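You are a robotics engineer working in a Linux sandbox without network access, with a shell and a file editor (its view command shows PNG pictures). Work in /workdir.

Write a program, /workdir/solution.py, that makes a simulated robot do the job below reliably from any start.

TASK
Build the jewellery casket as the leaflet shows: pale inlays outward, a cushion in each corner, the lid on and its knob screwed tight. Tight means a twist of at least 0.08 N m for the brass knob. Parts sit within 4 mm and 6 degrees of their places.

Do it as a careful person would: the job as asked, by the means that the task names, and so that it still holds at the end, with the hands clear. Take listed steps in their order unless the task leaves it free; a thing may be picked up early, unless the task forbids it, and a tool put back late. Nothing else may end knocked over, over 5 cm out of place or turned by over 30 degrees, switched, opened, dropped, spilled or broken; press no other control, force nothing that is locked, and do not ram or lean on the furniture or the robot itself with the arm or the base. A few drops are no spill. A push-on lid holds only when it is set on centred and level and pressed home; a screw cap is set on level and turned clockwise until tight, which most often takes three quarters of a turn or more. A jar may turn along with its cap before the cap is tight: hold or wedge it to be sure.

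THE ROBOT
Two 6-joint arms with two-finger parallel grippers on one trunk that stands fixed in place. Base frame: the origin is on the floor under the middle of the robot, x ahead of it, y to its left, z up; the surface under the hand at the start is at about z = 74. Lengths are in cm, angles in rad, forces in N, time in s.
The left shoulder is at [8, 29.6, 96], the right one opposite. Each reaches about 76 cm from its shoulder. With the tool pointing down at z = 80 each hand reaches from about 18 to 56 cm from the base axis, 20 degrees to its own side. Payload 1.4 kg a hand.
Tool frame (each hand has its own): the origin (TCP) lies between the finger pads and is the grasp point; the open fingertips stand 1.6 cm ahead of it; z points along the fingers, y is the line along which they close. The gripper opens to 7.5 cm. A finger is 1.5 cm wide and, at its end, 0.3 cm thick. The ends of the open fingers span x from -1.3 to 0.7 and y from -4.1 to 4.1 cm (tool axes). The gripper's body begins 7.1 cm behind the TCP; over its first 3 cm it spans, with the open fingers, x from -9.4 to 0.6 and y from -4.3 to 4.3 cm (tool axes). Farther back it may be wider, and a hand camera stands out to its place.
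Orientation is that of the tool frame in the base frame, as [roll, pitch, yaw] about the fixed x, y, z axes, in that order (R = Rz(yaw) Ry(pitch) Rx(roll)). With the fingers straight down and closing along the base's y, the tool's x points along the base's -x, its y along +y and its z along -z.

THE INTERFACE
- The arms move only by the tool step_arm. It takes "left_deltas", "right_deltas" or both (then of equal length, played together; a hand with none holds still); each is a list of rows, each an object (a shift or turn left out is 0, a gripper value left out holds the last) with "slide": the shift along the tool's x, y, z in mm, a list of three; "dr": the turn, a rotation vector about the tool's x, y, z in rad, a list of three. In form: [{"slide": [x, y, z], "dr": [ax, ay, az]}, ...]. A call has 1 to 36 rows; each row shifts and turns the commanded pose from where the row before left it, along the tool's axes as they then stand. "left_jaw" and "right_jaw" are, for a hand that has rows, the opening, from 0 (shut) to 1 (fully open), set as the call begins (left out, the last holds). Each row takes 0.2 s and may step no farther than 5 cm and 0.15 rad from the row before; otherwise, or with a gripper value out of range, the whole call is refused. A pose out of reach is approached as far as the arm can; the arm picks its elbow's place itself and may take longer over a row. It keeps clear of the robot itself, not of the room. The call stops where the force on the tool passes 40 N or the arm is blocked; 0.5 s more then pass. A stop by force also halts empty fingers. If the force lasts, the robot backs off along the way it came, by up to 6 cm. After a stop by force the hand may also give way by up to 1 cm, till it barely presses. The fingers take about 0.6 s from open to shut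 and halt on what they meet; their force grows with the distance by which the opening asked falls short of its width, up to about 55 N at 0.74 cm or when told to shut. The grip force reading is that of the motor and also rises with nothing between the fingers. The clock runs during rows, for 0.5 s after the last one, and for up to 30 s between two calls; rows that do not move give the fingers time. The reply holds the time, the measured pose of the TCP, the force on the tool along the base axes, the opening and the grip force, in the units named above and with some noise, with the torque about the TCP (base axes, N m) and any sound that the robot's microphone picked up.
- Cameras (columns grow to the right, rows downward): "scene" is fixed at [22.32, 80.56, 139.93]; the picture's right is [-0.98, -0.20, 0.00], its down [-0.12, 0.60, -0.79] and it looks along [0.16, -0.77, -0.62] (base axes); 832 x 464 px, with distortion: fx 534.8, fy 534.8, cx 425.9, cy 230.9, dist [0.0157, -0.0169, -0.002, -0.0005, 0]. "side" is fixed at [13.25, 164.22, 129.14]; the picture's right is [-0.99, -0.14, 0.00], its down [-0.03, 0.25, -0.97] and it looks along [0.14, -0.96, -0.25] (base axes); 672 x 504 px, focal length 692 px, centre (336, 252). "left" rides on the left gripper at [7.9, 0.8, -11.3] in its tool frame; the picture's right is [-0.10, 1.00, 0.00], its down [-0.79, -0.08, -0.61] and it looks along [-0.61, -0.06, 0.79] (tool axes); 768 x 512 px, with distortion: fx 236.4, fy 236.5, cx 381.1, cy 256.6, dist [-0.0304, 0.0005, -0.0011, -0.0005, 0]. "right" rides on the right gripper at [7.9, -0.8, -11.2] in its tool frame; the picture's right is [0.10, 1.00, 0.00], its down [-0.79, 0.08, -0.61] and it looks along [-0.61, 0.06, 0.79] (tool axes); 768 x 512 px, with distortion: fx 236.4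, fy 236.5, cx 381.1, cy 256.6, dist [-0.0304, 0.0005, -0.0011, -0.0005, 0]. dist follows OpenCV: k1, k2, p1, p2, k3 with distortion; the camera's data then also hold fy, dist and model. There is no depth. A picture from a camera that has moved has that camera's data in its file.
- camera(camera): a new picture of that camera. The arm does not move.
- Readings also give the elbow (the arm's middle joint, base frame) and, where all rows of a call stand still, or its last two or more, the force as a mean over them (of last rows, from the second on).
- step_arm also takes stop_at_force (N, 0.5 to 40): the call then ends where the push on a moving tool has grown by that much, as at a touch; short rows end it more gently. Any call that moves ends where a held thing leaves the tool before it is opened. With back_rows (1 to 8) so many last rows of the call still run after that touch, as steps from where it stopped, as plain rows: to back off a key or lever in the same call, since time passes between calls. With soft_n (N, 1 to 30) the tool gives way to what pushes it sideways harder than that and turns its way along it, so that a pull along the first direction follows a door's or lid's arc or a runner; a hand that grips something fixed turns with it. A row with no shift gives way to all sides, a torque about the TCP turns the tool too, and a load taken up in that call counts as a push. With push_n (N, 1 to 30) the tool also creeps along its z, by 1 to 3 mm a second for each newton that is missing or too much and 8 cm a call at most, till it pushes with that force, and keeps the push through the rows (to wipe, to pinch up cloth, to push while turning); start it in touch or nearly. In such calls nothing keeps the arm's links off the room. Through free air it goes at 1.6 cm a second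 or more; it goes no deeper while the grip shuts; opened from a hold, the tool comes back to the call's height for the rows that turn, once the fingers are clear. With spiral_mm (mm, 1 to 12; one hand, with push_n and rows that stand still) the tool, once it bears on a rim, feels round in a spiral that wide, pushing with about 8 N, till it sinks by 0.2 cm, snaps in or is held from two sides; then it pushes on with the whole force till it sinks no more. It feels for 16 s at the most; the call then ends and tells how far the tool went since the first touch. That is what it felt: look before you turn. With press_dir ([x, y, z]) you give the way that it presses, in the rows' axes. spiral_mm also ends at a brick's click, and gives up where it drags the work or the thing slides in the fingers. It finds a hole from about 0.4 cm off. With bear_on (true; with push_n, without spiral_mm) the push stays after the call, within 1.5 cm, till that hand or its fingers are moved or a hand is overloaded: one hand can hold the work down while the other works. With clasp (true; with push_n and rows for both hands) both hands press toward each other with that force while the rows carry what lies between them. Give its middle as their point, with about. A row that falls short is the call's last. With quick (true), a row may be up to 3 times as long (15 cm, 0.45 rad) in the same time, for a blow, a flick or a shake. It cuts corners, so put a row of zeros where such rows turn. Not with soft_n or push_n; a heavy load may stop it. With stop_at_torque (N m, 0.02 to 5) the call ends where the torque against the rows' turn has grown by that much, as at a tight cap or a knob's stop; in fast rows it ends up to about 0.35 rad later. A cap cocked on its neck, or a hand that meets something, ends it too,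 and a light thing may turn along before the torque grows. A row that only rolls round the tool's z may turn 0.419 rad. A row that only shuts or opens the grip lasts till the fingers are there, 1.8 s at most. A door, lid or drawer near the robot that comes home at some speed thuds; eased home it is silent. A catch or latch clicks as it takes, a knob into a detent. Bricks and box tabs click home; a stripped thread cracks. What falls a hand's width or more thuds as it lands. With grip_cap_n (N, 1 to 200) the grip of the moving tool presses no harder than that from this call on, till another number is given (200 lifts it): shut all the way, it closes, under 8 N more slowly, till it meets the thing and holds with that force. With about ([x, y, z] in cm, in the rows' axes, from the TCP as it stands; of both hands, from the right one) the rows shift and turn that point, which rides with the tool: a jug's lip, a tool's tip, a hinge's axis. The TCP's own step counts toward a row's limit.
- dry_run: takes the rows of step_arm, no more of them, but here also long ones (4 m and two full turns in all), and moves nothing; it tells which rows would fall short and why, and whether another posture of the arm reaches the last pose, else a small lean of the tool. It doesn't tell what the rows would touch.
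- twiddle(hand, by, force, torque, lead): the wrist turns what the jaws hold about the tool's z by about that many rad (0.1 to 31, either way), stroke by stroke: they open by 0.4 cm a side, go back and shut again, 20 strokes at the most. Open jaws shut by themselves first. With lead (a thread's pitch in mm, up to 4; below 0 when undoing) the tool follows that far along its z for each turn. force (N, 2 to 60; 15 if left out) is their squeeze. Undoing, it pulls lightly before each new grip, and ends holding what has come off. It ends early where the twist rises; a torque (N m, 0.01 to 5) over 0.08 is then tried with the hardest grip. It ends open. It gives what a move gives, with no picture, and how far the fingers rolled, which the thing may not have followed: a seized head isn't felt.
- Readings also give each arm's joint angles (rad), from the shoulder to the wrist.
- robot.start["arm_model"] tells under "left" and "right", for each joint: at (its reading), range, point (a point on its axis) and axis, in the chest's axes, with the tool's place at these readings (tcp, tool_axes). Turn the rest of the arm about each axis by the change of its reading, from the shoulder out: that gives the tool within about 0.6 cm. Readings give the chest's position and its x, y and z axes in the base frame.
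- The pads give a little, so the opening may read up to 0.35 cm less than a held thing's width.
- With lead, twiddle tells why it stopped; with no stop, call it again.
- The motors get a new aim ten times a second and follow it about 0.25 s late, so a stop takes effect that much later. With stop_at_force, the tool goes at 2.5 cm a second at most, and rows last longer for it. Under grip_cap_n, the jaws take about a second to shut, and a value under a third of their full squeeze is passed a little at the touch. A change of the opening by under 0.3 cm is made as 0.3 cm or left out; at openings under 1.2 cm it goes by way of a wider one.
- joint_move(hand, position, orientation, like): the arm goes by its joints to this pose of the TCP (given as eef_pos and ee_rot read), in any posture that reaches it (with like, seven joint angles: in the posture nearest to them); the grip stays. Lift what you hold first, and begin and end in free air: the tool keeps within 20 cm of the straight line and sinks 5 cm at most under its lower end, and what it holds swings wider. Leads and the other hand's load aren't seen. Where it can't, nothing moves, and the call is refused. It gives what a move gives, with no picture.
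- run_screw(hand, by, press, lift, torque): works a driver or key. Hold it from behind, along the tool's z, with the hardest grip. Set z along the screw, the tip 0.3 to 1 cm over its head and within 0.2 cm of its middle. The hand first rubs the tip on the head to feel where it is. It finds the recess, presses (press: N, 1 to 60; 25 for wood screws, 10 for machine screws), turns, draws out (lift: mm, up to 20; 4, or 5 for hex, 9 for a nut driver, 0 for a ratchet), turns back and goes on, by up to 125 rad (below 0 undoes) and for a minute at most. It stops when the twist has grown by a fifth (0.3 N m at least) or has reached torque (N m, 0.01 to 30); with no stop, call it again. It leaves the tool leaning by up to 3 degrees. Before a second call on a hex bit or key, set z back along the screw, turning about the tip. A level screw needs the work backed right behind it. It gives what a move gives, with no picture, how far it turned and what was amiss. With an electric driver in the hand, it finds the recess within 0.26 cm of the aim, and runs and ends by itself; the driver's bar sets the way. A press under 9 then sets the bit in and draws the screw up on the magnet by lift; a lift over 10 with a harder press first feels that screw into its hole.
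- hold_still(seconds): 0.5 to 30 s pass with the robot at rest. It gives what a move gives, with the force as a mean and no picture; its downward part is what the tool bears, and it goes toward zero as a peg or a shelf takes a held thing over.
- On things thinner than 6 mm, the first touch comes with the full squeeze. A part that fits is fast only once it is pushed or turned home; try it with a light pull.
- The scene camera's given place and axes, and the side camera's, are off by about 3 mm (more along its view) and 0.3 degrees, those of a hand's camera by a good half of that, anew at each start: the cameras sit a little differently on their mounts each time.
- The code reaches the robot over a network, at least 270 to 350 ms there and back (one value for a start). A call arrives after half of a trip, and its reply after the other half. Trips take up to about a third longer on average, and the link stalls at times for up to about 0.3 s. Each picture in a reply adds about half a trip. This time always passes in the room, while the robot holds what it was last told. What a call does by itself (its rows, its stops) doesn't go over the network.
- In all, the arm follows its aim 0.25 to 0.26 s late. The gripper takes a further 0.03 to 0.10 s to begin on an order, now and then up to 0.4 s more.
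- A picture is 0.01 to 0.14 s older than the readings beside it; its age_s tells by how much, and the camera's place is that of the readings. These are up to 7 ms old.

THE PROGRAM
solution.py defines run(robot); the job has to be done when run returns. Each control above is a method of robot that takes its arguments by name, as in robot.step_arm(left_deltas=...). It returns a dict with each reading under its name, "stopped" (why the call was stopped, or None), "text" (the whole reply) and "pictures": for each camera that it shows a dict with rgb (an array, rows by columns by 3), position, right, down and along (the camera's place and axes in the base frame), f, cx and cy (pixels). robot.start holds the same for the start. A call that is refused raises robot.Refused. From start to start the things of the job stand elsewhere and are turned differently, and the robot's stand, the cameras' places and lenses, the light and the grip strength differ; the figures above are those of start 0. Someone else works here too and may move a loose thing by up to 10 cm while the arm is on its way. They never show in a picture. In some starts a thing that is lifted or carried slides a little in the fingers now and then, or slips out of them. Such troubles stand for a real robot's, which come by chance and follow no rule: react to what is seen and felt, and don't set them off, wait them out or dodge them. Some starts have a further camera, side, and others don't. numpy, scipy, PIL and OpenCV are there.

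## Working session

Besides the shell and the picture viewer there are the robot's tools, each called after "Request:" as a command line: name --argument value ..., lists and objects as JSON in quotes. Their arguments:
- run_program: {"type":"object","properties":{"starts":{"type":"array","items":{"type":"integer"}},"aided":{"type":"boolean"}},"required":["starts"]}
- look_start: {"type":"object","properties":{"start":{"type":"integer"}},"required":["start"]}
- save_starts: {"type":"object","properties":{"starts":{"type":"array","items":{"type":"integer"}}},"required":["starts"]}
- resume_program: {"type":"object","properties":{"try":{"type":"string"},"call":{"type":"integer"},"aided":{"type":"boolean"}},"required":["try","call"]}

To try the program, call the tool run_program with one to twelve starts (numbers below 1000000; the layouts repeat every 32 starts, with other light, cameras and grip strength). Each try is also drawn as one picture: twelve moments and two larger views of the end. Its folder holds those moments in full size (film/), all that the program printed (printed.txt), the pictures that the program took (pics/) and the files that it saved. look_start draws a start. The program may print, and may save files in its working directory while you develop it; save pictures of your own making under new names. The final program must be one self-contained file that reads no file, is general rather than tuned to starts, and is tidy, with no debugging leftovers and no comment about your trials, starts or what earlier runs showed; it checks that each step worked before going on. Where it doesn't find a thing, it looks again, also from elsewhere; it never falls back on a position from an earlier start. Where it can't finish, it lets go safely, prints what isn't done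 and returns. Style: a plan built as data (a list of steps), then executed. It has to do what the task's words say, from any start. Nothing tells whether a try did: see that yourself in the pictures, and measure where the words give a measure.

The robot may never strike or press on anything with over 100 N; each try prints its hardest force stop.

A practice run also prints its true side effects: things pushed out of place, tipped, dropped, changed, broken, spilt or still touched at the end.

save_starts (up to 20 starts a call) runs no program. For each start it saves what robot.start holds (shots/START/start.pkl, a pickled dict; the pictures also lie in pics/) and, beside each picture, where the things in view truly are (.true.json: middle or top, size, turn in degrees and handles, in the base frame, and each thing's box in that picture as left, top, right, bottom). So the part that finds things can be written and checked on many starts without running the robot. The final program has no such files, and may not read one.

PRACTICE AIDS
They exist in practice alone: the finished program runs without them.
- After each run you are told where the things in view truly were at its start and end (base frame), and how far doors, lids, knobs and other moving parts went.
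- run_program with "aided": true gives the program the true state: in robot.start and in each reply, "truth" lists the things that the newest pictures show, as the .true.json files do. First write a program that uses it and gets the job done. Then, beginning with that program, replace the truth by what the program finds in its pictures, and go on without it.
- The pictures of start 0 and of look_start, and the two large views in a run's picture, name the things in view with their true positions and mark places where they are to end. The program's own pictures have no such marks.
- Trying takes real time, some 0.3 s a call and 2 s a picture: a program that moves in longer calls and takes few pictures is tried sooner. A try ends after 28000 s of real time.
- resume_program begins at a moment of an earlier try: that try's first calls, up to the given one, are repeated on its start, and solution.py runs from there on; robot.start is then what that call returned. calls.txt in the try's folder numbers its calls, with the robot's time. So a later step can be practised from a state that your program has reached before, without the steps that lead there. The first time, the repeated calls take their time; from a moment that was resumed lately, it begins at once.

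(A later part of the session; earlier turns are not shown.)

```bash
cd /workdir; cat src/work.py
```

```text
from plan import *

# ---------------------------------------------------------------- taking and placing parts

# The play of a part in its seat, and the height from which one that is well inside drops home by itself.
CLEARANCE, SEATED = 0.055, 0.8
# How far a held part may have shifted and turned in the fingers between two looks.
IN_HAND = [0.06, 0.04, 0.05, 0.006, 0.01, 0.008]
# The grip under which the fingers slip round a tight knob, and the twist that shows it to be tight (N, N m).
TWIST_GRIP, TIGHT = 16, 0.11


class Search:
    """Where a seat may truly be against where it is seen: across, along and turned, in its own frame."""

    def __init__(self, half):
        self.half = half
        spread = np.array([0.04, 0.04, min(0.025 / half[1], 0.015)])
        self.guesses = np.random.default_rng(0).standard_t(3, (1500, 3)) * spread
        self.weight = np.ones(len(self.guesses))

    def chance(self, tried, blur):
        """For each attempt and each guess, how likely the part is to go in."""
        off = np.abs(tried[:, None] - self.guesses)
        excess = off[..., :2] + off[..., 2:] * self.half[::-1] - CLEARANCE
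        return (0.5 - 0.5 * np.tanh(excess / blur)).prod(-1)

    def best(self):
        options = self.guesses[:300] * (1, 1, 0.7)
        return options[(self.chance(options, 0.04) @ self.weight).argmax()]

    def blocked(self, tried):
        self.weight *= 1 - 0.85 * self.chance(tried[None], 0.025)[0]


def fit_in_place(body, views, bodies, sigma):
    """Fits a part that should be at rest close to a known pose; gives how well the views bear it out."""
    align(body, views, bodies, [body], sigma, (6, 3, 2))
    return merit(body, views, bodies)


def hides_felt(view, body, bodies):
    """Whether the felt that lies behind a body is indeed hidden."""
    lo, hi = body.shape.bounds
    P, eye = apply(body.T, lo + (hi - lo) * grid(*[np.arange(0.15, 0.9, 0.1)] * 3)), view.T[:3, 3]
    P, others = P[view.shows(P)], [b for b in bodies if b is not body]
    length, material, _, _ = cast(others, eye, P - eye)
    P = P[(material == FELT) & (length > 1)]
    return len(P) < 20 or view.sample(view.project(P)[None], felt_and_velvet(view))[0, :, 0].mean() < 0.55


def steer_by(hand, view, body):
    """Where nothing of the bench is in sight, a part that has kept its place tells where the hand truly is."""
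    seen = Body(body.name, body.shape, body.T)
    worth = best_fit(seen, [view], [seen], [body.T], scatter(1.5), [1, 1, 1, 0.01, 0.01, 0.01])
    note('steered', worth, twist(body.T, seen.T) * MM)  # dev
    if worth > 0.2:
        view.T = body.T @ inv(seen.T) @ view.T
        hand.calibration.learn(hand.q, hand.slack, view.T @ inv(hand.mount))


def inspect(hand, body):
    """Looks at a part from close by, and puts its pose right."""
    world, view, before, grooves = hand.world, hand.look(), body.T, body.grooves
    if fallen(body) and not view.sure:
        steer_by(hand, view, body)
    if body.name in STREWN:
        refine(world.S, body, [view], world.bodies, span=0.45 if view.sure else 1.35)
        if body.merit < 0.2:
            other, rest = Body(body.name, body.shape, before), [b for b in world.bodies if b is not body]
            refine(world.S, other, [view], rest + [other], resting_poses(world.S, other, rest, True), 1.35)
            if other.merit > max(0.21, body.merit + 0.12):
                body.T, body.merit, body.grooves = other.T, other.merit, other.grooves
        # A thing that a search has found again where it was doubted is there, however poorly it shows from here.
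        there = (body.merit > 0.03 or agreement(body, [view], world.bodies)[1] < 15
                 or any(apart(before, T)[0] < 0.8 for T in world.doubted))
    else:
        sigma = [0.1, 0.1, 0.01, 0.002, 0.002 if body.shape is LID else 0.03, 0.02]
        body.merit = fit_in_place(body, [view], world.bodies, sigma)
        there = hides_felt(view, body, world.bodies)
    note('inspect', body.name, there, body.merit, body.grooves, agreement(body, [view], world.bodies)[1], twist(before, body.T) * MM, body=body)  # dev
    if not there:
        world.bodies.remove(body)
        world.doubted.append(before)
        raise Trouble(f'the {body.name} is not where it was seen')
    distance, angle = apart(before, body.T)
    if body.merit < (0.15 if distance > 0.6 else 0.03):
        body.T, body.grooves = before, grooves
    elif distance > 1.5 or angle > 0.3:
        raise Replan(f'the {body.name} lies otherwise than it seemed')


def fit_held(hand, sigma):
    """Looks how the held part lies in the hand; sigma is along and about the tool's axes at the pads."""
    check_grip(hand)
    body, bodies, views = hand.held, hand.world.bodies, [hand.look(), hand.overview()]
    tool, pad = views[0].tool, inv(hand.grip) @ PAD
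    R = pad[:3, :3]
    root = np.block([[R, np.cross(pad[:3, 3], R.T).T], [np.zeros((3, 3)), R]]) * sigma
    worth = fit_in_place(body, views, bodies, root)
    if body.name == 'cushion':
        onto_button(body, views[0], bodies)
    if body.name == 'knob' and worth < 0.12:
        # It may have slid along the pads, which takes both views to tell.
        seen, along_pads = body.T, scatter(1.05)[:, [0, 2, 1]] @ tool[:3, :3].T
        if best_fit(body, views, bodies, [seen], along_pads, root) < 0.25 or merit(body, views[1:], bodies) < 0.15:
            body.T = seen
        note('slid', merit(body, views, bodies), twist(seen, body.T) * MM)  # dev
    note('held', worth, twist(hand.grip @ pad, inv(tool) @ body.T @ pad) * MM, body=body)  # dev
    hand.grip = inv(tool) @ body.T
    return views


def pick(hand, body, pinch):
    """Takes a part and lifts it clear."""
    kind = kind_of(body)

    def goal():
        pose = skewed(body.T, pinch, body.skew)
        lean, _ = stance(hand, kind, pose, pinch, (0, 1.5), pinch[:3, 3])
        return leant(hand, pose, (pinch @ PAD)[:3, 3], lean) @ pinch

    hand.rebase()
    hand.set_jaw(kind.opening + 2 * abs(body.skew))
    hand.travel(hand.raised(goal()))
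    inspect(hand, body)
    hand.go(hand.raised(goal(), apply(body.T, body.shape.P)[:, 2].max() + 0.5), step=1.2)
    inspect(hand, body)
    T = goal()
    hand.go(shifted(T, 0.2 * (body.name == 'lid') * Z), step=0.8)
    hand.nudge(T, within=0.1, landing=False)
    if body.name == 'lid' or hand.tool[2, 3] < T[2, 3] - 0.25:
        hand.swing(T[2, 3] - hand.tool[2, 3] - 0.35 * (body.name == 'lid'), np.eye(4))
        hand.relax()
    hand.look()
    if body_distance(T) < 3 and np.linalg.norm((hand.tool - T)[:2, 3]) > 0.35:
        raise Unreachable(f'the {hand.side} hand is held off the {body.name}')
    pad, lean = inv(hand.tool) @ body.T @ pinch @ PAD, apart(body.T @ pinch, T)[1]
    if kind.thin and lean > 3 * DEG:
        # A hard grip would wedge a leaning board in its slot: it is drawn out lightly first.
        hand.set_jaw(0, 3)
        outward = unit((T[:3, 2] - body.T[:3, :3] @ pinch[:3, 2]) * (1, 1, 0))
        hand.go(shifted(hand.tool, 1.8 * Z + 0.25 * outward), step=0.06, free=False)
        note('drawn', lean / DEG, hand.gap, hand.squeeze)  # dev
    hand.set_jaw(0, kind.force)
    if not kind.fits(hand.gap):
        hand.set_jaw(kind.opening)
        raise Trouble(f'the fingers did not close on the {body.name}')
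    squared = frame(pad[:3, 3] * (1, 0, 1), ry(np.arctan2(pad[0, 2], pad[2, 2])))
    hand.hold(body, squared @ inv(pinch @ PAD))
    hand.go(shifted(hand.tool, 1.5 * Z), step=0.5, free=False)
    hand.rise()
    fit_held(hand, [0.1, 0.05, 0.08 + lean / 2, 0.01, 0.01, 0.015])


def aim(hand, seat, level, views):
    """The seat as the parts that take the held one at that level truly stand."""
    world, gates = hand.world, KINDS[hand.held.name].gates
    _, name, points = ([gates[0]] + [gate for gate in gates if gate[0] > level - 0.4])[-1]
    if not name:
        return seat
    points, shifts = apply(seat, np.c_[points, np.full(len(points), gates[0][0])]), []
    for point in points:
        host = min(world.fitted(name), key=lambda b: np.linalg.norm(b.middle() - point))
        if views[0].sure:
            sigma = [0.03, 0.03, 0.005, 0.003, 0.003, 0.025 / host.shape.bounds[1, 1]]
            fit_in_place(host, views, world.bodies, sigma)
        shifts.append(apply(host.T @ inv(host.seat), point) - point)
    arms, shifts = (points - points.mean(0)) * (1, 1, 0), np.array(shifts) * (1, 1, 0)
    turn = np.cross(arms, shifts)[:, 2].sum() / ((arms ** 2).sum() + 1e-6)
    note('aim', name, shifts[:, :2].ravel() * 10, turn / DEG)  # dev
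    return twisted(seat, np.r_[shifts.mean(0), 0, 0, turn])


def height(hand, seat):
    """How far the highest end of the held part's lower edge is above the seat."""
    ends = hand.held.shape.bounds[1, 1] * np.array([-Y, Y])
    return apply(hand.tool @ hand.grip, ends)[:, 2].max() - seat[2, 3]


def check_grip(hand):
    """Makes sure that the fingers still have what they took."""
    body = hand.held
    if hand.gap < kind_of(body).width and not kind_of(body).fits(hand.gap):
        hand.held, hand.load = None, np.zeros(3)
        hand.world.bodies.remove(body)
        raise Trouble(f'the {body.name} has slipped from the fingers')


def sink(hand, seat, rider):
    """Lowers the held part into its seat for as long as it follows; gives the height at which it stays."""
    for _ in range(8):
        level = max(height(hand, seat) - 1.4, -0.45)
        hand.go(shifted(seat, level * Z) @ inv(rider), step=0.3, free=False)
        note('sink', level, height(hand, seat), hand.force)  # dev
        if level < -0.4 or height(hand, seat) > level + 0.6:
            break
    hand.look(learn=False)
    return hand.held.T[2, 3] - seat[2, 3]


def shake_down(hand, seat, rider, level):
    """Sinks the held part; where it sticks well inside, it is lifted a little and let down at places round about."""
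    left = sink(hand, seat, rider)
    for k in range(1, 15):
        if SEATED < left < level - 1.1:
            aside = shifted(seat, 0.09 * np.sqrt(k) * rz(2.4 * k) @ X)
            hand.go(shifted(aside, (left + 0.5) * Z) @ inv(rider), step=0.3, free=False)
            left = sink(hand, aside, rider)
            note('shaken', k, left * 10, twist(np.eye(4), inv(seat) @ hand.held.T) * MM)  # dev
    return left


def hover(hand, seat, level, slant):
    """Brings the held part just over a level above its seat; gives the seat as it is seen from there."""
    for _ in range(2):
        J = hand.chain.jacobian(hand.q, hand.grip[:3, 3])
        hand.go(shifted(seat, level * Z + 0.6 * J[:3, 1] / J[2, 1]) @ inv(hand.grip @ slant), step=0.4)
        target = aim(hand, seat, level, fit_held(hand, IN_HAND))
        if apart(hand.held.T @ slant, shifted(target, level * Z))[0] < 1.5:
            break
    return target


def insert(hand, seat):
    """Feels the held part into its seat: sets it down where the seat most likely is, till it goes in."""
    body, kind = hand.held, KINDS[hand.held.name]
    level, half = kind.gates[0][0], body.shape.bounds[1, :2] if body.name != 'post' else np.full(2, 0.43)
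    lean, _ = stance(hand, kind, seat, inv(hand.grip), (0, level + 0.8), np.zeros(3))
    slant = inv(leant(hand, seat, np.zeros(3), lean)) @ seat
    hand.travel(shifted(seat, (level + 1.6) * Z) @ inv(hand.grip @ slant))
    fit_held(hand, IN_HAND)
    search, drift, target, misfits = Search(half), np.zeros(3), None, 0
    note('insert', body.name, 'lean', lean / DEG, 'q', hand.q)  # dev
    for attempt in range(20):
        if target is None or attempt % 6 == 0:
            target = hover(hand, seat, level, slant)
        entry, rider, wish = shifted(target, level * Z), hand.grip @ slant, search.best()
        x, y, yaw = wish - drift
        hand.nudge(entry @ frame((x, y, 0), rz(yaw)), rider, 0.03 + 0.002 * half[1], half[1])
        hand.swing(-height(hand, entry) - 0.7, rider)
        check_grip(hand)
        read = twist(np.eye(4), inv(entry) @ hand.tool @ rider)  # dev
        landed = twist(np.eye(4), inv(entry) @ hand.look(learn=False).tool @ rider)
        note('landed', 'wish', wish * (10, 10, 57), 'seen', landed * MM, 'read', read[:3] * 10, body=body)  # dev
        before, top = height(hand, entry), landed[2] + kind.thin * half[1] * abs(landed[3])
        if top > -0.33:
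            hand.swing(-1.2 if kind.thin else -1.5, rider)
        given = before - height(hand, entry)
        entered = given > 0.35 or top - given < -0.33
        left = level + landed[2]
        if entered:
            left = sink(hand, target, rider) if lean else shake_down(hand, target, rider, level)
        note('pushed', given * 10)  # dev
        if entered: note('sunk', attempt, left * 10, twist(np.eye(4), inv(target) @ body.T) * MM, body=body)  # dev
        if left < min(SEATED, level - 0.35) or lean and left < level - 0.45:
            return left
        if entered:
            hand.go(shifted(hand.tool, max(level + 0.8 - left, 0.6) * Z), step=0.3, free=False)
            target, misfits = None, misfits + 1
            if misfits > 1:
                break
        elif 0.25 < landed[2] < 1.5:
            # It has touched down early, so it has slid down in the fingers.
            hand.grip, target = inv(hand.tool) @ shifted(hand.tool @ hand.grip, -landed[2] * Z), None
        search.blocked(landed[[0, 1, 5]])
        drift += (landed[[0, 1, 5]] - wish).clip(-0.15, 0.15) / min(attempt + 2, 4)
    raise Trouble(f'the {body.name} does not go in')


def lower(hand, T):
    """Brings the held part down onto bare felt."""
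    hand.travel(shifted(T, 1.5 * Z) @ inv(hand.grip))
    fit_held(hand, IN_HAND)
    hand.go(shifted(T, 0.5 * Z) @ inv(hand.grip), step=0.4)
    hand.nudge(T, hand.grip, 0.1)
    hand.swing(-height(hand, T) - 0.2, hand.grip)


def outward(world, seat):
    """The way from a seat toward its corner of the casket."""
    return world.S[:3, :3] @ unit(np.sign(apply(inv(world.S), seat[:3, 3]) * (1, 1, 0)))


def lower_cushion(hand, seat):
    """Brings the held cushion down between the walls of its corner, as deep as the fingers can follow."""
    out = outward(hand.world, seat)
    hand.travel(shifted(seat, (PANEL_TALL + 1.2) * Z - 0.28 * out) @ inv(hand.grip))
    fit_held(hand, IN_HAND)
    hand.go(shifted(seat, (DIVIDER_TALL + 0.7) * Z - 0.2 * out) @ inv(hand.grip), step=0.4, free=False)
    fit_held(hand, IN_HAND)
    hand.nudge(shifted(seat, DIVIDER_TALL * Z + 0.12 * out), hand.grip, 0.05)
    hand.swing(RIM_Z - 0.35 - apply(hand.tool, hand_corners(hand.gap))[:, 2].min(), hand.grip)
    note('dropping', twist(seat, hand.tool @ hand.grip) * MM, out)  # dev


def press(hand, body, point, depth=0.9):
    """Pushes shut fingers down on a point of a part, aiming so much deeper; gives how high over it they stay."""
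    def awkwardness(T):
        effort = strain(hand, T) + strain(hand, hand.raised(T, clear)) + 12 * (1 + T[2, 2]) + apart(hand.tool, T)[1]
        return effort + 20 * max(0, 0.4 - hand.world.room(T, 0, 0, others)[0]) if effort < np.inf else effort

    others, clear = hand.world.cloud(point, [body], 20), max(hand.lowest(hand.tool), hand.world.ceiling())
    T = min(pinches([point + 0.8 * Z], range(-180, 180, 20), range(0, 41, 10), (0.1, 0, 1.6)), key=awkwardness)
    hand.travel(hand.raised(T, clear), clear, jaw=0, grip_cap_n=8)
    hand.look()
    hand.go(shifted(T, -(0.8 + depth) * Z), step=0.4, free=False)
    high = hand.lowest(hand.look(learn=False).tool) - point[2]
    note('pressed', body.name, depth, high * 10, twist(T, hand.tool)[:2] * 10, hand.force, 'pitch', np.arccos(-T[2, 2]) / DEG)  # dev
    hand.rise()
    return high


def press_home(hand, body, seat):
    """Presses a post or a board down, and feels whether it stands as high as it should."""
    high = press(hand, body, apply(seat, body.shape.bounds[1, 2] * Z))
    if high > 0.3:
        body.T = shifted(seat, high * Z)
        raise Trouble(f'the {body.name} has not gone all the way down')
    if high < -0.55 and body.name == 'post' and body.merit < 0.05:
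        hand.world.bodies.remove(body)
        raise Trouble('the post has not stayed where it was put')


def bed_down(hand, cushion, seat):
    """Feels whether a cushion lies flat in its corner; if it is caught on a divider, it is pushed down on that side."""
    top, inward = apply(seat, CUSHION_TALL * Z), -outward(hand.world, seat)
    for depth in 1, 2, 2.8, None:
        if press(hand, cushion, top + 0.6 * inward) < 0.3:
            return
        for turn in (0.8, -0.8) if depth else ():
            press(hand, cushion, top + 1.2 * rz(turn) @ inward, depth)
    print('A cushion does not lie flat in its corner.')


def start_thread(hand, seat):
    """Lets the held knob down over its stud and gives it a first turn."""
    level = KINDS['knob'].gates[0][0]
    hand.travel(shifted(seat, (level + 1.6) * Z) @ inv(hand.grip))
    fit_held(hand, IN_HAND)
    for x, y in (0, 0), (0, 0), (0.2, 0), (-0.2, 0), (0, 0.2), (0, -0.2):
        target = hover(hand, seat, level, np.eye(4))
        hand.nudge(shifted(target, (x, y, level)), hand.grip, 0.05)
        hand.swing(-height(hand, target) - 0.5, hand.grip)
        view, knob = hand.look(learn=False), hand.held
        note('landed', twist(target, knob.T) * MM, body=knob)  # dev
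        early, sight = knob.T[2, 3] - target[2, 3] - level, knob.middle() - view.T[:3, 3]
        if early < -0.07:
            turns = [target @ frame(0.2 * Z, rz(-angle * DEG)) @ inv(hand.grip) for angle in range(5, 46, 5)]
            return hand.follow([T for T in turns if strain(hand, T) < np.inf] or turns[:1], free=False)
        if early > 0.2:
            # It hangs lower than it seemed, which the camera cannot tell along its line of sight.
            hand.grip = inv(view.tool) @ shifted(knob.T, unit(sight) * min(early / abs(unit(sight)[2]), 0.9))
    raise Trouble('the knob does not go onto its stud')


def knob_height(hand, knob):
    """Looks how high the knob stands on its stud."""
    world, view = hand.world, hand.look()
    lid, = world.fitted('lid')
    lid.T = frame((*lid.T[:2, 3], lid.seat[2, 3]), rz(heading(lid.T)))
    fit_in_place(lid, [view], world.bodies, [0.2, 0.2, 0.01, 0.002, 0.002, 0.04])
    knob.T = lid.T @ frame((LID_TOP + 0.25) * Z)
    knob.merit = fit_in_place(knob, [view], world.bodies, [0.03, 0.03, 0.4, 0.01, 0.01, 0.01])
    note('knob', (knob.T[2, 3] - lid.T[2, 3] - LID_TOP) * 10, knob.merit, 'lid', merit(lid, [view], world.bodies), twist(lid.seat, lid.T) * MM, body=knob)  # dev
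    return knob.T[2, 3] - lid.T[2, 3] - LID_TOP


def best_stroke(hands, knob):
    """The hand that turns the knob most easily, its pinch, and the angles at which a stroke begins and ends."""
    world, options, angles = hands[0].world, [], range(-180, 181, 15)
    axis, cloud = frame(knob.T[:3, 3]), world.cloud(knob.T[:3, 3], [knob])
    for hand, pinch in product(hands, pinches([2.05 * Z], [0], range(0, 46, 5), (0, 0, 1.1))):
        ring = [axis @ frame(R=rz(angle * DEG)) @ pinch for angle in angles]
        costs = [strain(hand, shifted(T, Z)) for T in ring]
        costs = [cost if cost < 20 and min(world.room(T, 2.4, 3.6, cloud)) > 0.3 else np.inf
                 for cost, T in zip(costs, ring)]
        options += [(max(costs[k:k + n + 1]) + 12 * (1 + pinch[2, 2]) + 24 / n, hand, pinch, angles[k + n], angles[k])
                    for n in range(2, 9) for k in range(len(angles) - n)]
    cost, *stroke = min(options, key=lambda option: option[0])
    if np.isinf(cost):
        raise Trouble('no hand can turn the knob')
    return stroke


def screw(hand, knob, pinch, first, last):
    """Turns the knob clockwise, stroke by stroke, till it is down and has twice stood up to the twist."""
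    lid, = hand.world.fitted('lid')

    def poses(start, end, step=4):
        axis = frame((*(lid.T[:2, 3] + lid.seat[:2, 3]) / 2, lid.seat[2, 3] + LID_TOP))
        angles = np.linspace(start, end, 2 + abs(end - start) // step)[1:]
        return [axis @ frame(R=rz(angle * DEG)) @ pinch for angle in angles]

    note('screw', hand.side, np.arccos(-pinch[2, 2]) / DEG, first, last)  # dev
    hand.travel(shifted(poses(first, first)[0], 2.2 * Z), jaw=3.6)
    knob_height(hand, knob)
    hand.go(poses(first, first)[0], step=0.6)
    start, grip, twists, proofs, down = first, TWIST_GRIP, [], 0, 0
    for k in range(14 * 360 // (first - last)):
        if k % 5 == 4:
            hand.rebase()
        gap = knob_height(hand, knob)
        down += (first - last) * (gap < 0.05 and knob.merit > 0.1)
        if gap < 0.16 and proofs > 1 or down > 1200:
            return
        hand.set_jaw(0, grip)
        if not KINDS['knob'].fits(hand.gap):
            raise Trouble('the fingers did not close on the knob')
        hand.follow(poses(start, last), free=False)
        twists.append(hand.reply[hand.side + '_torque'][2])
        resisted = twists[-1] - np.median(twists[:-1]) if k > 1 else 0
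        proofs += resisted > TIGHT and gap < 0.2
        note('stroke', len(twists), twists[-1], proofs, grip, hand.gap, hand.squeeze, (hand.command - hand.q)[5] * 1e3, hand.force)  # dev
        if resisted < 1.4 * TIGHT and (gap < 0.1 and resisted > TIGHT / 2 or down > 720):
            # The fingers slip too early to prove the twist.
            grip = min(1.3 * grip, 40)
        hand.relax()
        hand.set_jaw(3.6)
        start = last + 30 if resisted > TIGHT else first
        hand.follow(poses(last, start, 7))
    raise Trouble('the knob does not get tight')


def check_lid(hand, lid):
    """Looks whether the lid still sits well; if not, it finds how it lies and counts it as loose."""
    world, views, seat = hand.world, [hand.look(), hand.overview()], lid.seat
    starts = [shifted(seat, z * Z) @ frame(R=rz(yaw * DEG)) for z, turns in ((0, range(-6, 7, 3)), (0.5, range(-30, 10, 3)))
              for yaw in turns]
    worth = fit_in_place(lid, views, world.bodies, [0.3, 0.3, 0.1, 0.01, 0.01, 0.05])
    if worth < 0.15:
        best_fit(lid, views, world.bodies, starts, scatter(2, 0.2), [0.2, 0.2, 0.2, 0.03, 0.03, 0.03])
    off = twist(seat, lid.T)
    note('lid', worth, merit(lid, views, world.bodies), off * MM, body=lid)  # dev
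    if np.hypot(*off[:2]) > 0.22 or abs(off[5]) > 3.5 * DEG or off[2] > 0.2:
        lid.seat = None


def settle(hand, body, target):
    """Looks where a part that was let go at a target has come to rest."""
    world, views = hand.world, [hand.look(), hand.overview()]
    body.T = target
    body.stops.append(target)
    body.merit, seen = fit_in_place(body, views, world.bodies, on_the_ground(target, 0.15, 0.05)), body.T
    note('left', body.name, body.merit, twist(target, seen) * MM, body=body)  # dev
    if body.name == 'post' and body.merit > 0:
        turn_by_grooves(body, views, world.bodies, body.T[:3, :3] @ body.grooves)
        note('grooves', body.grooves, apart(body.T, seen)[1] / DEG)  # dev
        if apart(body.T, seen)[1] > 1:
            raise Replan('the post has its grooves elsewhere than it seemed')


def check_seated(hand, body, seat):
    """Makes sure, by look or by touch, that a part which was let go is in its seat."""
    if body.shape is LID:
        body.T = body.seat = seat
        return check_lid(hand, body)
    if body.name == 'knob':
        if knob_height(hand, body) > 0.75 or body.merit < 0.05:
            body.T = seat if body.merit < 0.05 else body.T
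            raise Trouble('the knob has not stayed on its stud')
    elif body.name == 'cushion':
        body.T = seat
        with suppress(Unreachable):
            bed_down(hand, body, seat)
    else:
        settle(hand, body, seat)
        with suppress(Unreachable):
            press_home(hand, body, seat)
    body.seat = seat


def place(move):
    """Puts the held part at its target, lets go, and checks that it stays there."""
    hand, body, target = move.hand, move.body, move.target
    kind, left = kind_of(body), 0
    if not move.final:
        lower(hand, target)
    elif body.name == 'cushion':
        lower_cushion(hand, target)
    elif body.name == 'knob':
        start_thread(hand, target)
    else:
        left = insert(hand, target)
    if left > SEATED:
        # The board leans in the mouth of its grooves: pushed upright between loose fingers, it slides down.
        across, sine = target[:3, 0], abs(body.T[:3, 2] @ target[:3, 0])
        way = across * ((target[:3, 3] - apply(hand.tool, PAD[:3, 3])) @ across)
        hand.let_go(kind.width + 0.45 + 1.7 * sine)
        hand.go(shifted(hand.tool, way + 0.3 * unit(way)), step=0.15)
        hand.set_jaw(kind.opening)
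    else:
        hand.let_go(kind.opening - 0.7 * move.final)
    hand.rise(hand.world.ceiling() + 0.5)
    (check_seated if move.final else settle)(hand, body, target)


def haul(hand, T, shift):
    """Takes the mat by its holed strip at T, eases its weight and slides it, pulling as hard as that takes."""
    world = hand.world
    hand.rebase()
    hand.travel(hand.raised(T), jaw=4.4)
    for goal in hand.raised(T, STRIP_Z + 0.6), T:
        hand.look()
        hand.go(goal, step=0.8)
    hand.set_jaw(0)
    start, hand.load = hand.tool, 3 * Z
    try:
        for _ in range(45):
            done = (hand.tool - start)[:3, 3] * (1, 1, 0)
            step = (shift - done) * min(1, 1.5 / np.linalg.norm(shift - done))
            if (shift - done) @ unit(shift) < 0.4 or not 2.3 < hand.gap < 3.5 or np.linalg.norm(hand.load) > 30:
                break
            hand.follow(between(shifted(start, done), shifted(start, done + step), 0.3), free=False)
            hand.load = hand.load + 1.3 * (done + step - (hand.tool - start)[:3, 3]) * (1, 1, 0)
            note('hauled', twist(start, hand.tool) * MM, hand.load, hand.force, hand.gap)  # dev
    finally:
        world.move_bench(shifted(world.S, (hand.tool - start)[:3, 3] * (1, 1, 0)))
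        hand.load = np.zeros(3)
        hand.relax()
        hand.set_jaw(4.4)
        hand.rise()


def track_bench(hand, pivot):
    """Looks with the fixed camera how the mat has turned about the point that it was slid by."""
    world, view = hand.world, hand.overview(aligned=False)
    guess = world.S  # dev
    sigma = [0.5, 0.5, 0.001, 0.0001, 0.0001, 0.03]
    starts = [frame(pivot, rz(angle * DEG)) @ frame(-pivot) @ world.S for angle in np.arange(-15, 15.1, 1.5)]
    best_fit(world.bench, [view], [world.table, world.bench], starts, scatter(1.2, 0.3), sigma)
    for _ in range(2):
        world.move_bench(frame(world.bench.T[:3, 3] * (1, 1, 0), rz(heading(world.bench.T))))
        share, _ = align(world.bench, [view], world.bodies, [world.bench], sigma, (3, 2))
    world.move_bench(frame(world.bench.T[:3, 3] * (1, 1, 0), rz(heading(world.bench.T))))
    note('tracked', share, twist(guess, world.S) * MM, 'S', world.S[:2, 3], heading(world.S) / DEG)  # dev
    if share < 0.4:
        raise Trouble('the mat is not seen where it should be')


def put_down(hand):
    """Stands the held part on bare felt, wherever the hand does so most easily, or else where it was taken from."""
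    body, world = hand.held, hand.world
    check_grip(hand)

    def awkwardness(T):
        tool = T @ inv(hand.grip)
        room, above = world.room(tool, hand.gap, kind_of(body).opening, world.cloud(T[:3, 3], [body]))
        return strain(hand, tool) + strain(hand, shifted(tool, 2 * Z)) + 30 * (room < 0.15 or above < 0.1)

    spots = free_spots(world, body, [frame(R=rz(yaw * DEG)) for yaw in range(0, 360, 30)], 5)
    spot = min([hand.taken_from] + spots, key=lambda T: 25 if T is hand.taken_from else awkwardness(T))
    place(Move(hand, body, inv(hand.grip), spot, False))
```

```bash
cd /workdir; cat src/job.py src/hand.py
```

```text
from work import *

# ---------------------------------------------------------------- the job

# What is done, to which part, and to how many of it: the leaflet's steps in their order, with the mat slid
# within easy reach once the posts stand, and slid back at the end.
PLAN = [('secure', 'post', 4), ('clear', 'mat', 1), ('draw', 'mat', 1), ('fit', 'post', 4),
        ('fit', 'long panel', 2), ('fit', 'short panel', 2), ('fit', 'long divider', 1), ('fit', 'cross divider', 2),
        ('fit', 'cushion', 4), ('fit', 'lid', 1), ('fit', 'knob', 1), ('tighten', 'knob', 1),
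        ('fit', 'lid with knob', 1), ('push_back', 'mat', 1)]
# The actions that only make the others easier: the job goes on if one of them fails.
AIDS = ('secure', 'clear', 'draw')
# Where each hand looks over its side of the bench from: x, y from the base, z, yaw and pitch.
LOOKOUTS = np.array([(-14, 22, 98, 0, 0), (-9, 24, 93, -75, 0), (-14, 4, 94, 15, 10), (-6, 2, 92, -60, 5)])
# How they are varied from one survey to the next.
ELSEWHERE = np.array([(0, 0, 0, 0, 0), (5, 8, -1, 20, 10), (-4, -3, 2, -20, -5)])
# How much trouble one step may take before it is given up.
PATIENCE = 10


class Job:
    def __init__(self, robot):
        self.robot, self.world, self.hands, self.busy = robot, None, [], []
        self.surveys, self.troubled = 0, None

    def begin(self):
        """Finds the bench and everything on it."""
        for _ in range(3):
            S = find_bench(View(self.robot.camera(camera='scene')['pictures']['scene']))
            if S is not None:
                break
        else:
            raise Trouble('the mat is not found')
        self.world = World(S)
        self.hands = [Hand(self.robot, side, self.world) for side in ('left', 'right')]
        self.busy = list(self.hands)
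        views = self.survey()
        self.world.bodies.append(find_leaflet(S, views, self.world.bodies))
        self.search(views)

    def use(self, hand):
        """Gets every other hand out of the way."""
        for other in self.busy:
            if other is not hand:
                other.travel(frame((27, other.sense * 47, 100), downward(other.sense * 0.3)), 88)
        self.busy = [hand] if hand else []

    def survey(self):
        """Pictures of the whole bench, from the fixed camera and from both hands."""
        world = self.world
        self.use(None)
        views = [self.hands[0].overview()]
        for hand in self.hands[::-1]:
            self.use(hand)
            for x, y, z, yaw, pitch in LOOKOUTS + ELSEWHERE[self.surveys % len(ELSEWHERE)]:
                place = (np.clip(world.S[0, 3] + x, 30, 44), world.S[1, 3] + hand.sense * y, z)
                with suppress(Unreachable):
                    hand.travel(hand.raised(frame(place, downward(hand.sense * yaw * DEG, pitch * DEG))), 88)
                    views.append(hand.look())
        self.surveys += 1
        return [view for view in views if view.sure]

    def search(self, views):
        """Looks in the views for the parts whose places are not known: anywhere if strewn, else where they are kept."""
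        world = self.world
        for name, count in STREWN.items():
            missing = count - sum(b.name == name for b in world.bodies)
            if missing:
                world.bodies += find_loose(world.S, views, world.bodies, name, KINDS[name].shape, missing)
        for body in kit_as_laid_out(world.S)[2:]:
            known = [b for b in world.bodies if b.shape is body.shape]
            missing = len(known) < len(KINDS[body.name].seats) and all(apart(body.T, b.T)[0] > 1 for b in known)
            if missing and merit(body, views, world.bodies + [body]) > 0.28:
                world.bodies.append(body)

    def find_all(self, *names):
        """Searches the bench anew if the place of any strewn part of these names is not known."""
        if any(sum(b.name == name for b in self.world.bodies) < STREWN.get(name, 0) for name in names):
            self.search(self.survey())

    def miss(self, name):
        """Forgets what was known of the loose parts of that name, and searches the bench anew."""
        for body in self.world.loose(name):
            body.barred = []
            if name in STREWN:
                self.world.bodies.remove(body)
        self.search(self.survey())
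        raise Missing(f'no {name} is found that a hand can bring to its place')

    def make(self, move):
        """Carries a move out, with a second go at placing a part that is still in the hand."""
        note('move', move.hand.side, move.body.middle(), move.target[:3, 3], move.final, move.body.skew / DEG, 'tool', Rotation.from_matrix((move.target @ move.pinch)[:3, :3] @ DOWN).as_euler('xyz') / DEG)  # dev
        self.use(move.hand)
        try:
            pick(move.hand, move.body, move.pinch)
            try:
                place(move)
            except Trouble as trouble:
                if isinstance(trouble, Unreachable) or not move.hand.held:
                    raise
                note('TROUBLE (again)', trouble)  # dev
                move.hand.rise()
                place(move)
        except Unreachable:
            move.body.barred.append((move.hand, move.pinch))
            raise

    def fit(self, name, count):
        """Brings one part of that name into its seat, or nearer to it; true once so many are seated."""
        if len(self.world.fitted(name)) >= count:
            return True
        checkpoint(self, name)  # dev
        self.find_all(name)
        self.make(choose(self.hands, self.world.loose(name)) or self.miss(name))

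    def secure(self, name, _):
        """Seats one part that would topple on the sliding mat; true once no more can be seated as the mat lies."""
        checkpoint(self, name)  # dev
        self.find_all(name)
        move = choose(self.hands, self.world.loose(name))
        return not move or self.make(move)

    def clear(self, *_):
        """Takes one part out of the way that the mat will slide; true once that way is clear."""
        world = self.world
        if working_shift(world).any():
            self.find_all(*STREWN)
        bodies = in_the_way(world, working_shift(world))
        if not bodies:
            return True
        checkpoint(self, bodies[0].name)  # dev
        self.make(next(filter(None, (shelve(self.hands, body) for body in bodies)), None) or self.miss(bodies[0].name))

    def slide(self, shift):
        """Slides the mat, and searches anew for things that lay against it or may have toppled."""
        world = self.world
        checkpoint(self, 'mat')  # dev
        hand, T = best_haul(self.hands, shift)
        self.use(hand)
        before = world.S
        unsteady = world.loose('post') + [b for b in world.loose('cushion') if not world.rides(b) and b.T[2, 2] < 0.99]
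        try:
            haul(hand, T, shift)
        finally:
            self.use(None)
            track_bench(hand, (T + world.S - before)[:3, 3])
        world.bodies = [b for b in world.bodies if b not in unsteady]
        if unsteady:
            self.search(self.survey())

    def draw(self, *_):
        """Draws the mat within easy reach of both hands; true once it is there, or if its way is not clear."""
        shift = working_shift(self.world)
        return not shift.any() or in_the_way(self.world, shift) or self.slide(shift)

    def push_back(self, *_):
        """Pushes the mat back, all but a little way that keeps it off the leaflet; true once it is there."""
        way = apply(self.world.table.T, MAT_MIDDLE) - apply(self.world.S, MAT_MIDDLE)
        return np.linalg.norm(way) < 3.3 or self.slide(way - 1.5 * X)

    def tighten(self, name, count):
        """Screws the knob tight, from when on it is one part with the lid."""
        if not self.fit(name, count):
            return False
        checkpoint(self, 'tighten')  # dev
        (lid,), (knob,) = self.world.fitted('lid'), self.world.fitted(name)
        hand, *stroke = best_stroke(self.hands, knob)
        self.use(hand)
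        try:
            screw(hand, knob, *stroke)
        finally:
            hand.set_jaw(3.8)
        hand.rise()
        self.world.bodies.remove(knob)
        lid.name = 'lid with knob'
        check_lid(hand, lid)
        return True

    def recover(self):
        """Gets the hands clear and empty, if there has been a trouble."""
        for hand in self.busy if self.troubled else ():
            if not hand.held and hand.squeeze > 3:
                hand.set_jaw(hand.gap + 1.2)
            hand.rise()
            if hand.held:
                put_down(hand)
        self.troubled = None

    def carry_out(self, action, name, count):
        """Works at a step of the plan till it is done, starting afresh after each trouble."""
        patience = PATIENCE / (1 + (action in AIDS))
        while patience > 0:
            try:
                self.recover()
                if getattr(self, action)(name, count):
                    return
                patience -= 0.3
            except Trouble as trouble:
                note('TROUBLE', trouble)  # dev
                self.troubled, patience = trouble, patience - trouble.weight
        if action not in AIDS:
            raise self.troubled or Trouble(f'the {name} takes too many moves')

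    def withdraw(self):
        """Sets down whatever is still held, leaves the mat where it was, and takes the hands away from the work."""
        for action in self.recover, lambda: self.world and self.carry_out(*PLAN[-1]), lambda: self.use(None):
            with suppress(Trouble, self.robot.Refused):
                action()


def run(robot):
    robot = Spy(robot)  # dev
    job, steps = Job(robot), list(PLAN)
    try:
        if restore(job, robot): Job.begin = lambda self: None  # dev
        job.begin()
        while steps:
            job.carry_out(*steps[0])
            steps.pop(0)
        note('DONE')  # dev
    except Exception as trouble:
        import traceback; note('GIVEUP' if isinstance(trouble, Trouble) else 'CRASH', traceback.format_exc().replace('\n', ' | ')[-700:])  # dev
        job.troubled = trouble
        print(f'Stopped, since {trouble}. Not done:', ', '.join(f'{action} {name}' for action, name, _ in steps))
    finally:
        job.withdraw()
        robot.save()  # dev
from room import *

# ---------------------------------------------------------------- a hand that sees where it is

CAMERA_PLACE = np.array([7.9, 0.78, -11.22])


class Trouble(Exception):
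    """A step went wrong in a way that calls for a new look and another attempt."""
    weight = 1


class Missing(Trouble):
    """A part is not found, or not where a hand can take it."""
    weight = 2


class Replan(Trouble):
    """Nothing went wrong, but the step has to be planned anew."""
    weight = 0.25


class Unreachable(Replan):
    """A move was not begun, since the arm could not make it."""


class Hand(Arm):
    """An arm with its camera and what it holds (held, at grip in the tool frame)."""

    def __init__(self, robot, side, world):
        super().__init__(robot, side)
        self.world, self.held, self.grip, self.taken_from = world, None, None, None
        self.sense, picture = 1 if side == 'left' else -1, robot.start['pictures'][side]
        told = View(picture).told
        self.told_mount = frame(CAMERA_PLACE * (1, self.sense, 1), self.chain.forward(self.q)[:3, :3].T @ told[:3, :3])
        self.mount, self.open_pictures = self.told_mount, []
        self.misreadings, self.bite, self.stickiness = [], BITE.copy(), 0.004
        world.hands.append(self)
        self.catch_up(told)
        self.fit_mount(picture)

    def fit_mount(self, picture):
        """Finds how the camera truly sits from the open fingers, which stay sharp in the mean of the first pictures."""
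        if self.gap > 7.4 and len(self.open_pictures) < 5:
            self.open_pictures.append(picture['rgb'])
            view = View({**picture, 'rgb': np.mean(self.open_pictures, 0)})
            view.T, root = self.told_mount, np.diag(np.repeat([1 / 0.15, 1 / 0.003], 3))
            share, _ = align_edges(view, [view], finger_edges, root, (7, 5, 3, 2), self.told_mount)
            if share > 0.5:
                self.mount = view.T
            note('mount', self.side, share, twist(self.told_mount, view.T) * MM)  # dev

    def reaches(self, q, margin=0.04):
        limits = self.chain.limits
        return q[2] > 0.2 + 2 * margin and (q > limits[:, 0] + margin).all() and (q < limits[:, 1] - margin).all()

    def lowest(self, T):
        """Height of the lowest point of the hand and what it holds."""
        P = hand_corners(self.gap)
        if self.held:
            P = np.vstack([P, apply(self.grip, grid(*self.held.shape.bounds.T))])
        return apply(T, P)[:, 2].min()

    def raised(self, T, height=None):
        """T lifted till all is above that height or the ceiling, and leant as far as it takes to stay within reach."""
        height = self.world.ceiling() if height is None else height
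        for _ in range(40):
            T = shifted(T, max(0, height - self.lowest(T)) * Z)
            q = self.joints_for(T)
            if q[2] > 0.33 and q[3] < self.chain.limits[3, 1] - 0.06:
                break
            T = twisted(T, np.r_[0, 0, 0, -0.02 * rz(q[0])[:, 1]])
        return T

    def held_off(self, command):
        """The command, moved forward if it leads a little too near to the robot's body to be played."""
        T = self.chain.forward(command)
        lacking = 0.25 - body_distance(T, self.gap)
        return self.chain.inverse(shifted(T, lacking * X)) if 0 < lacking < 1 else command

    def commands(self, poses):
        """Joint commands that take the tool through true poses, leading every joint by its friction.

        Also gives the joints at the end, and the way that each turned last.
        """
        q, slack, way, commands = self.q, self.slack, np.zeros(6), []
        last = ([self.tool] + poses)[-2]
        if (np.array(apart(last, poses[-1])) > (0.5, 0.03)).any():
            poses = poses[:-1] + [twisted(last, twist(last, poses[-1]) * f) for f in (0.7, 0.92, 1)]
        for T in poses:
            new = self.joints_for(T, np.clip(slack + (self.joints_for(T, slack) - q) / BACKLASH, -1, 1))
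            if not self.reaches(new, 0.01):
                raise Unreachable(f'the {self.side} arm cannot reach that far')
            slack, way = np.clip(slack + (new - q) / BACKLASH, -1, 1), np.clip(way + (new - q) / 0.002, -1, 1)
            q = new
            commands.append(q + self.lead(q, way))
        slight = len(poses) < 12 and apart(self.tool, poses[-1])[0] < 3 and body_distance(poses[-1]) > 5
        if not slight and not self.permits([self.held_off(command) for command in commands]):
            raise Unreachable(f'the {self.side} arm would not be let there')
        return commands, q, way

    def follow(self, poses, free=True, **options):
        """Takes the tool through true poses; where it is free it must arrive, and is left at ease."""
        commands, q, way = self.commands(poses)
        self.play(commands + free * [commands[-1], q + self.lead(q, 0.5 * way)], **options)
        note('follow', self.side, len(poses), 'q err', ((self.q - q) * 1e3).round(), q=q, got=self.q, way=way, F=self.force)  # dev
        if free and self.short_of(q, 0.8, 0.035):
            way = np.clip((q - self.q) / 0.005, -1, 1)
            self.play([q + self.lead(q, share * way) for share in (1, 1, 1, 0.5)])
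            note('made up', ((self.q - q) * 1e3).round())  # dev
        if free and self.short_of(q, 1.8, 0.06):
            self.astray = True
            raise Trouble(f'the {self.side} arm did not arrive')

    def short_of(self, q, distance, angle):
        return (np.array(apart(self.chain.forward(self.q), self.chain.forward(q))) > (distance, angle)).any()

    def play(self, commands, **options):
        stopped = self.send([self.held_off(command) for command in commands], **options)
        if stopped:
            raise Trouble(f'the {self.side} arm was stopped: {stopped}')

    def go(self, goal, step=1.5, **options):
        """Moves the tool along a straight line."""
        self.follow(between(self.tool, goal, step), **options)

    def route(self, goal, height=None):
        """Poses up, across above everything on the table, and down to the goal."""
        here = self.tool
        A, B = self.raised(here, height), self.raised(goal, height)
        a, b = self.joints_for(A), self.joints_for(B)
        n = int(max(apart(A, B)[0] / 3, np.abs(b - a).max() / 0.11)) + 2
        across = [self.raised(self.calibration.tool(a + (b - a) * f, self.slack), height)
                  for f in np.interp(np.arange(1, n), (0, 1, n - 1, n), (0, 0.4 / n, 1 - 0.4 / n, 1))]
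        for k, T in enumerate(across):
            while body_distance(across[k]) < min(2.5, max(body_distance(A), body_distance(B))):
                across[k] = self.raised(shifted(across[k], 0.3 * X), height)
        up = between(here, A, 1.2) if A[2, 3] > here[2, 3] else []
        down = between(B, goal, 1.2) if B[2, 3] > goal[2, 3] + 0.1 else []
        return [self.raised(T, 0) for T in up + across + [B] + down]

    def travel(self, goal, height=None, **options):
        self.follow(self.route(goal, height), **options)

    def rise(self, height=None):
        """Lifts the hand straight up, clear of everything."""
        poses = [self.raised(T, 0) for T in between(self.tool, self.raised(self.tool, height), 0.8)]
        self.follow(poses, free=False)
        if self.astray:
            self.rebase()

    def catch_up(self, told):
        """Takes in a slip of the joints since the last reading, which the camera's told place shows."""
        T = told @ inv(self.told_mount)
        self.misreadings.append(T[:3, 3] - self.chain.forward(self.q)[:3, 3])
        usual = np.median(self.misreadings, 0)
        if len(self.misreadings) > 3 and np.linalg.norm(self.misreadings[-1] - usual) > 0.09:
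            note('slipped', self.side, 10 * (self.misreadings[-1] - usual))  # dev
            self.turn_to(self.chain.inverse(shifted(T, -usual)))

    def look(self, learn=True):
        """Takes a picture and finds from the bench in it where the tool truly is."""
        world, picture = self.world, self.robot.camera(camera=self.side)['pictures'][self.side]
        view = View(picture)
        self.catch_up(view.told)
        self.fit_mount(picture)
        guess = self.tool
        view.T = guess @ self.mount
        view.mask_out([apply(guess, P) for P in gripper_solids(self.gap)], 9)
        if self.held:
            self.held.T = guess @ self.grip
        firm = [b for b in world.bodies if b.firm]
        sights = len(self.calibration.sights)
        for rough in (False, True) if sights > 1 else (True,):
            view.T = guess @ self.mount
            if rough:
                aim_roughly(view, world.bodies)
            sigma = [1, 1, 1, 0.1, 0.1, 0.1] if rough or sights < 4 else [0.4, 0.4, 0.4, 0.02, 0.02, 0.02]
            share, count = align(view, [view], world.bodies, firm, sigma, (24, 12, 6, 3, 2) if rough else (10, 5, 3, 2))
            view.sure = share > 0.5 and count > 60
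            if view.sure:
                break
        if not view.sure:
            view.T = guess @ self.mount
        view.tool = view.T @ inv(self.mount)
        if self.held:
            self.held.T = view.tool @ self.grip
        if view.sure and learn:
            self.calibration.learn(self.q, self.slack, view.tool)
        note('look', self.side, round(share, 2), count, twist(guess, view.tool) * MM, view=view)  # dev
        return view

    def solids(self):
        """The corners of the convex pieces of the whole arm."""
        points, ball = self.chain.joints(self.q)[0], 4.2 * unit(grid(*[(-1, 0, 1)] * 3))
        links = [np.vstack([a + ball, b + ball]) for a, b in zip(points[1:4], points[2:5])]
        return links + [apply(self.tool, P) for P in gripper_solids(self.gap) + [grid(*bounds.T) for bounds in HOUSING[1:]]]

    def overview(self, aligned=True):
        """A picture from the fixed camera, with both arms masked."""
        world = self.world
        view = View(self.robot.camera(camera='scene')['pictures']['scene'])
        view.T = view.told if world.scene is None else world.scene
        view.mask_out([P for hand in world.hands for P in hand.solids()], 3)
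        if not aligned:
            note('scene', view=view)  # dev
            return view
        firm = [b for b in world.bodies if b.firm]
        for reaches in ((4, 2), (10, 6, 3, 2))[world.scene is None:]:
            share, _ = align(view, [view], world.bodies, firm, [1, 1, 1, 0.01, 0.01, 0.01], reaches)
            if share > 0.6:
                break
        world.scene = view.T
        note('scene', round(share, 2), view=view)  # dev
        return view

    def nudge(self, goal, rider=np.eye(4), within=0.03, length=0., landing=True):
        """Brings a frame that rides with the tool over the goal, by jolts of the joints that rub least.

        For a landing it aims so that the shoulder's swing will set the frame down on the goal.
        """
        weight = np.array([100, 100, 0, 10, 10, max(40, 100 * length)])
        log = []  # dev
        for k in range(16):
            J, miss = self.chain.jacobian(self.q, rider[:3, 3]), twist(self.tool @ rider, goal)
            if landing and miss[2] > -0.25:
                self.swing(0.65 + miss[2], rider)
                log.append('^')  # dev
                continue
            slope = landing * J[:2, 1] / J[2, 1]
            miss[:2], J[:2] = miss[:2] - slope * miss[2], J[:2] - slope[:, None] * J[2]
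            off = np.hypot(*miss[:2]) + 0.7 * max(length, 0.4) * abs(miss[5])
            log.append(round(off * 10, 1))  # dev
            if off < within * (1 + k / 12):
                break
            if off > 2.5:
                raise Trouble(f'the {self.side} hand does not come where it is sent')
            A = np.vstack([J[:, LIGHT] * weight[:, None], np.diag([1500, 100, 100, 100])])
            turn = np.linalg.lstsq(A, np.r_[miss * weight, np.zeros(4)], rcond=None)[0]
            way = np.sign(turn) * (np.abs(turn) * np.linalg.norm(A[:6], axis=0) > 40 * within)
            turn = np.abs(turn) + (1 - way * self.slack[LIGHT]) * PLAY[LIGHT]
            before, ease, jolt = self.q, self.command.copy(), np.zeros(6)
            ease[LIGHT] = (self.q + self.lead(self.q, 0))[LIGHT]
            jolt[LIGHT] = way * (self.bite + np.minimum(turn / JOLT_SHARE, turn + 0.016))
            self.play([ease + jolt, ease + jolt * np.minimum(1, np.bincount(LIGHT, 0.7 * turn) / (np.abs(jolt) + 1e-9))])
            short = (turn - way * (self.q - before)[LIGHT]) * np.abs(way) * (turn < 0.012)
            self.bite = (self.bite + np.clip(0.5 * short, -0.002, 0.002)).clip(BITE - 0.008, BITE + 0.012)
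            NOTES.append((STATE['calls'], ('jolt',), dict(side=self.side, q=before, way=way, turn=turn, jolt=jolt, got=self.q - before)))  # dev
        note('nudged', *log, 'hover', -10 * miss[2])  # dev

    def swing(self, rise, rider):
        """Swings the shoulder alone, so far as takes the rider up by that much; after a rise it is left at ease."""
        turn, before = rise / self.chain.jacobian(self.q, rider[:3, 3])[2, 1], self.q[1]
        commands = np.tile(self.command, (8, 1))
        commands[:, 1] = before + self.lead(self.q, np.sign(turn))[1] + np.minimum(np.arange(8) / 4, 1) * turn
        commands[:, 1] -= self.stickiness * (rise > 0)
        commands[-1, 1] = before + turn + self.lead(self.q, 0)[1]
        self.play(commands[:8 if rise > 0 else 6])
        if rise > 0:
            self.stickiness = np.clip(self.stickiness + 0.4 * (self.q[1] - before - turn), -0.004, 0.02)

    def relax(self):
        """Takes all push off the joints."""
        self.play([self.q + self.lead(self.q, 0)])

    def set_jaw(self, opening, force=200):
        """Opens or shuts the fingers and waits till they are there."""
        stopped = self.send([self.command] * (7 if force < 200 else 4), jaw=opening, grip_cap_n=force)
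        if stopped or self.gap > opening + 0.15 and self.squeeze < 0.6 * min(force, 40) or self.gap < opening - 0.3:
            self.play([self.command] * 6, jaw=opening)
        note('jaw', opening, force, '->', self.gap, self.squeeze)  # dev

    def hold(self, body, grip):
        self.held, self.grip, self.load = body, grip, 0.006 * body.shape.volume * Z
        body.firm, self.taken_from = False, body.T

    def let_go(self, opening):
        """Opens the fingers, with the arm at ease."""
        self.held.T = self.tool @ self.grip
        self.held, self.load = None, np.zeros(3)
        self.relax()
        self.set_jaw(opening)
```

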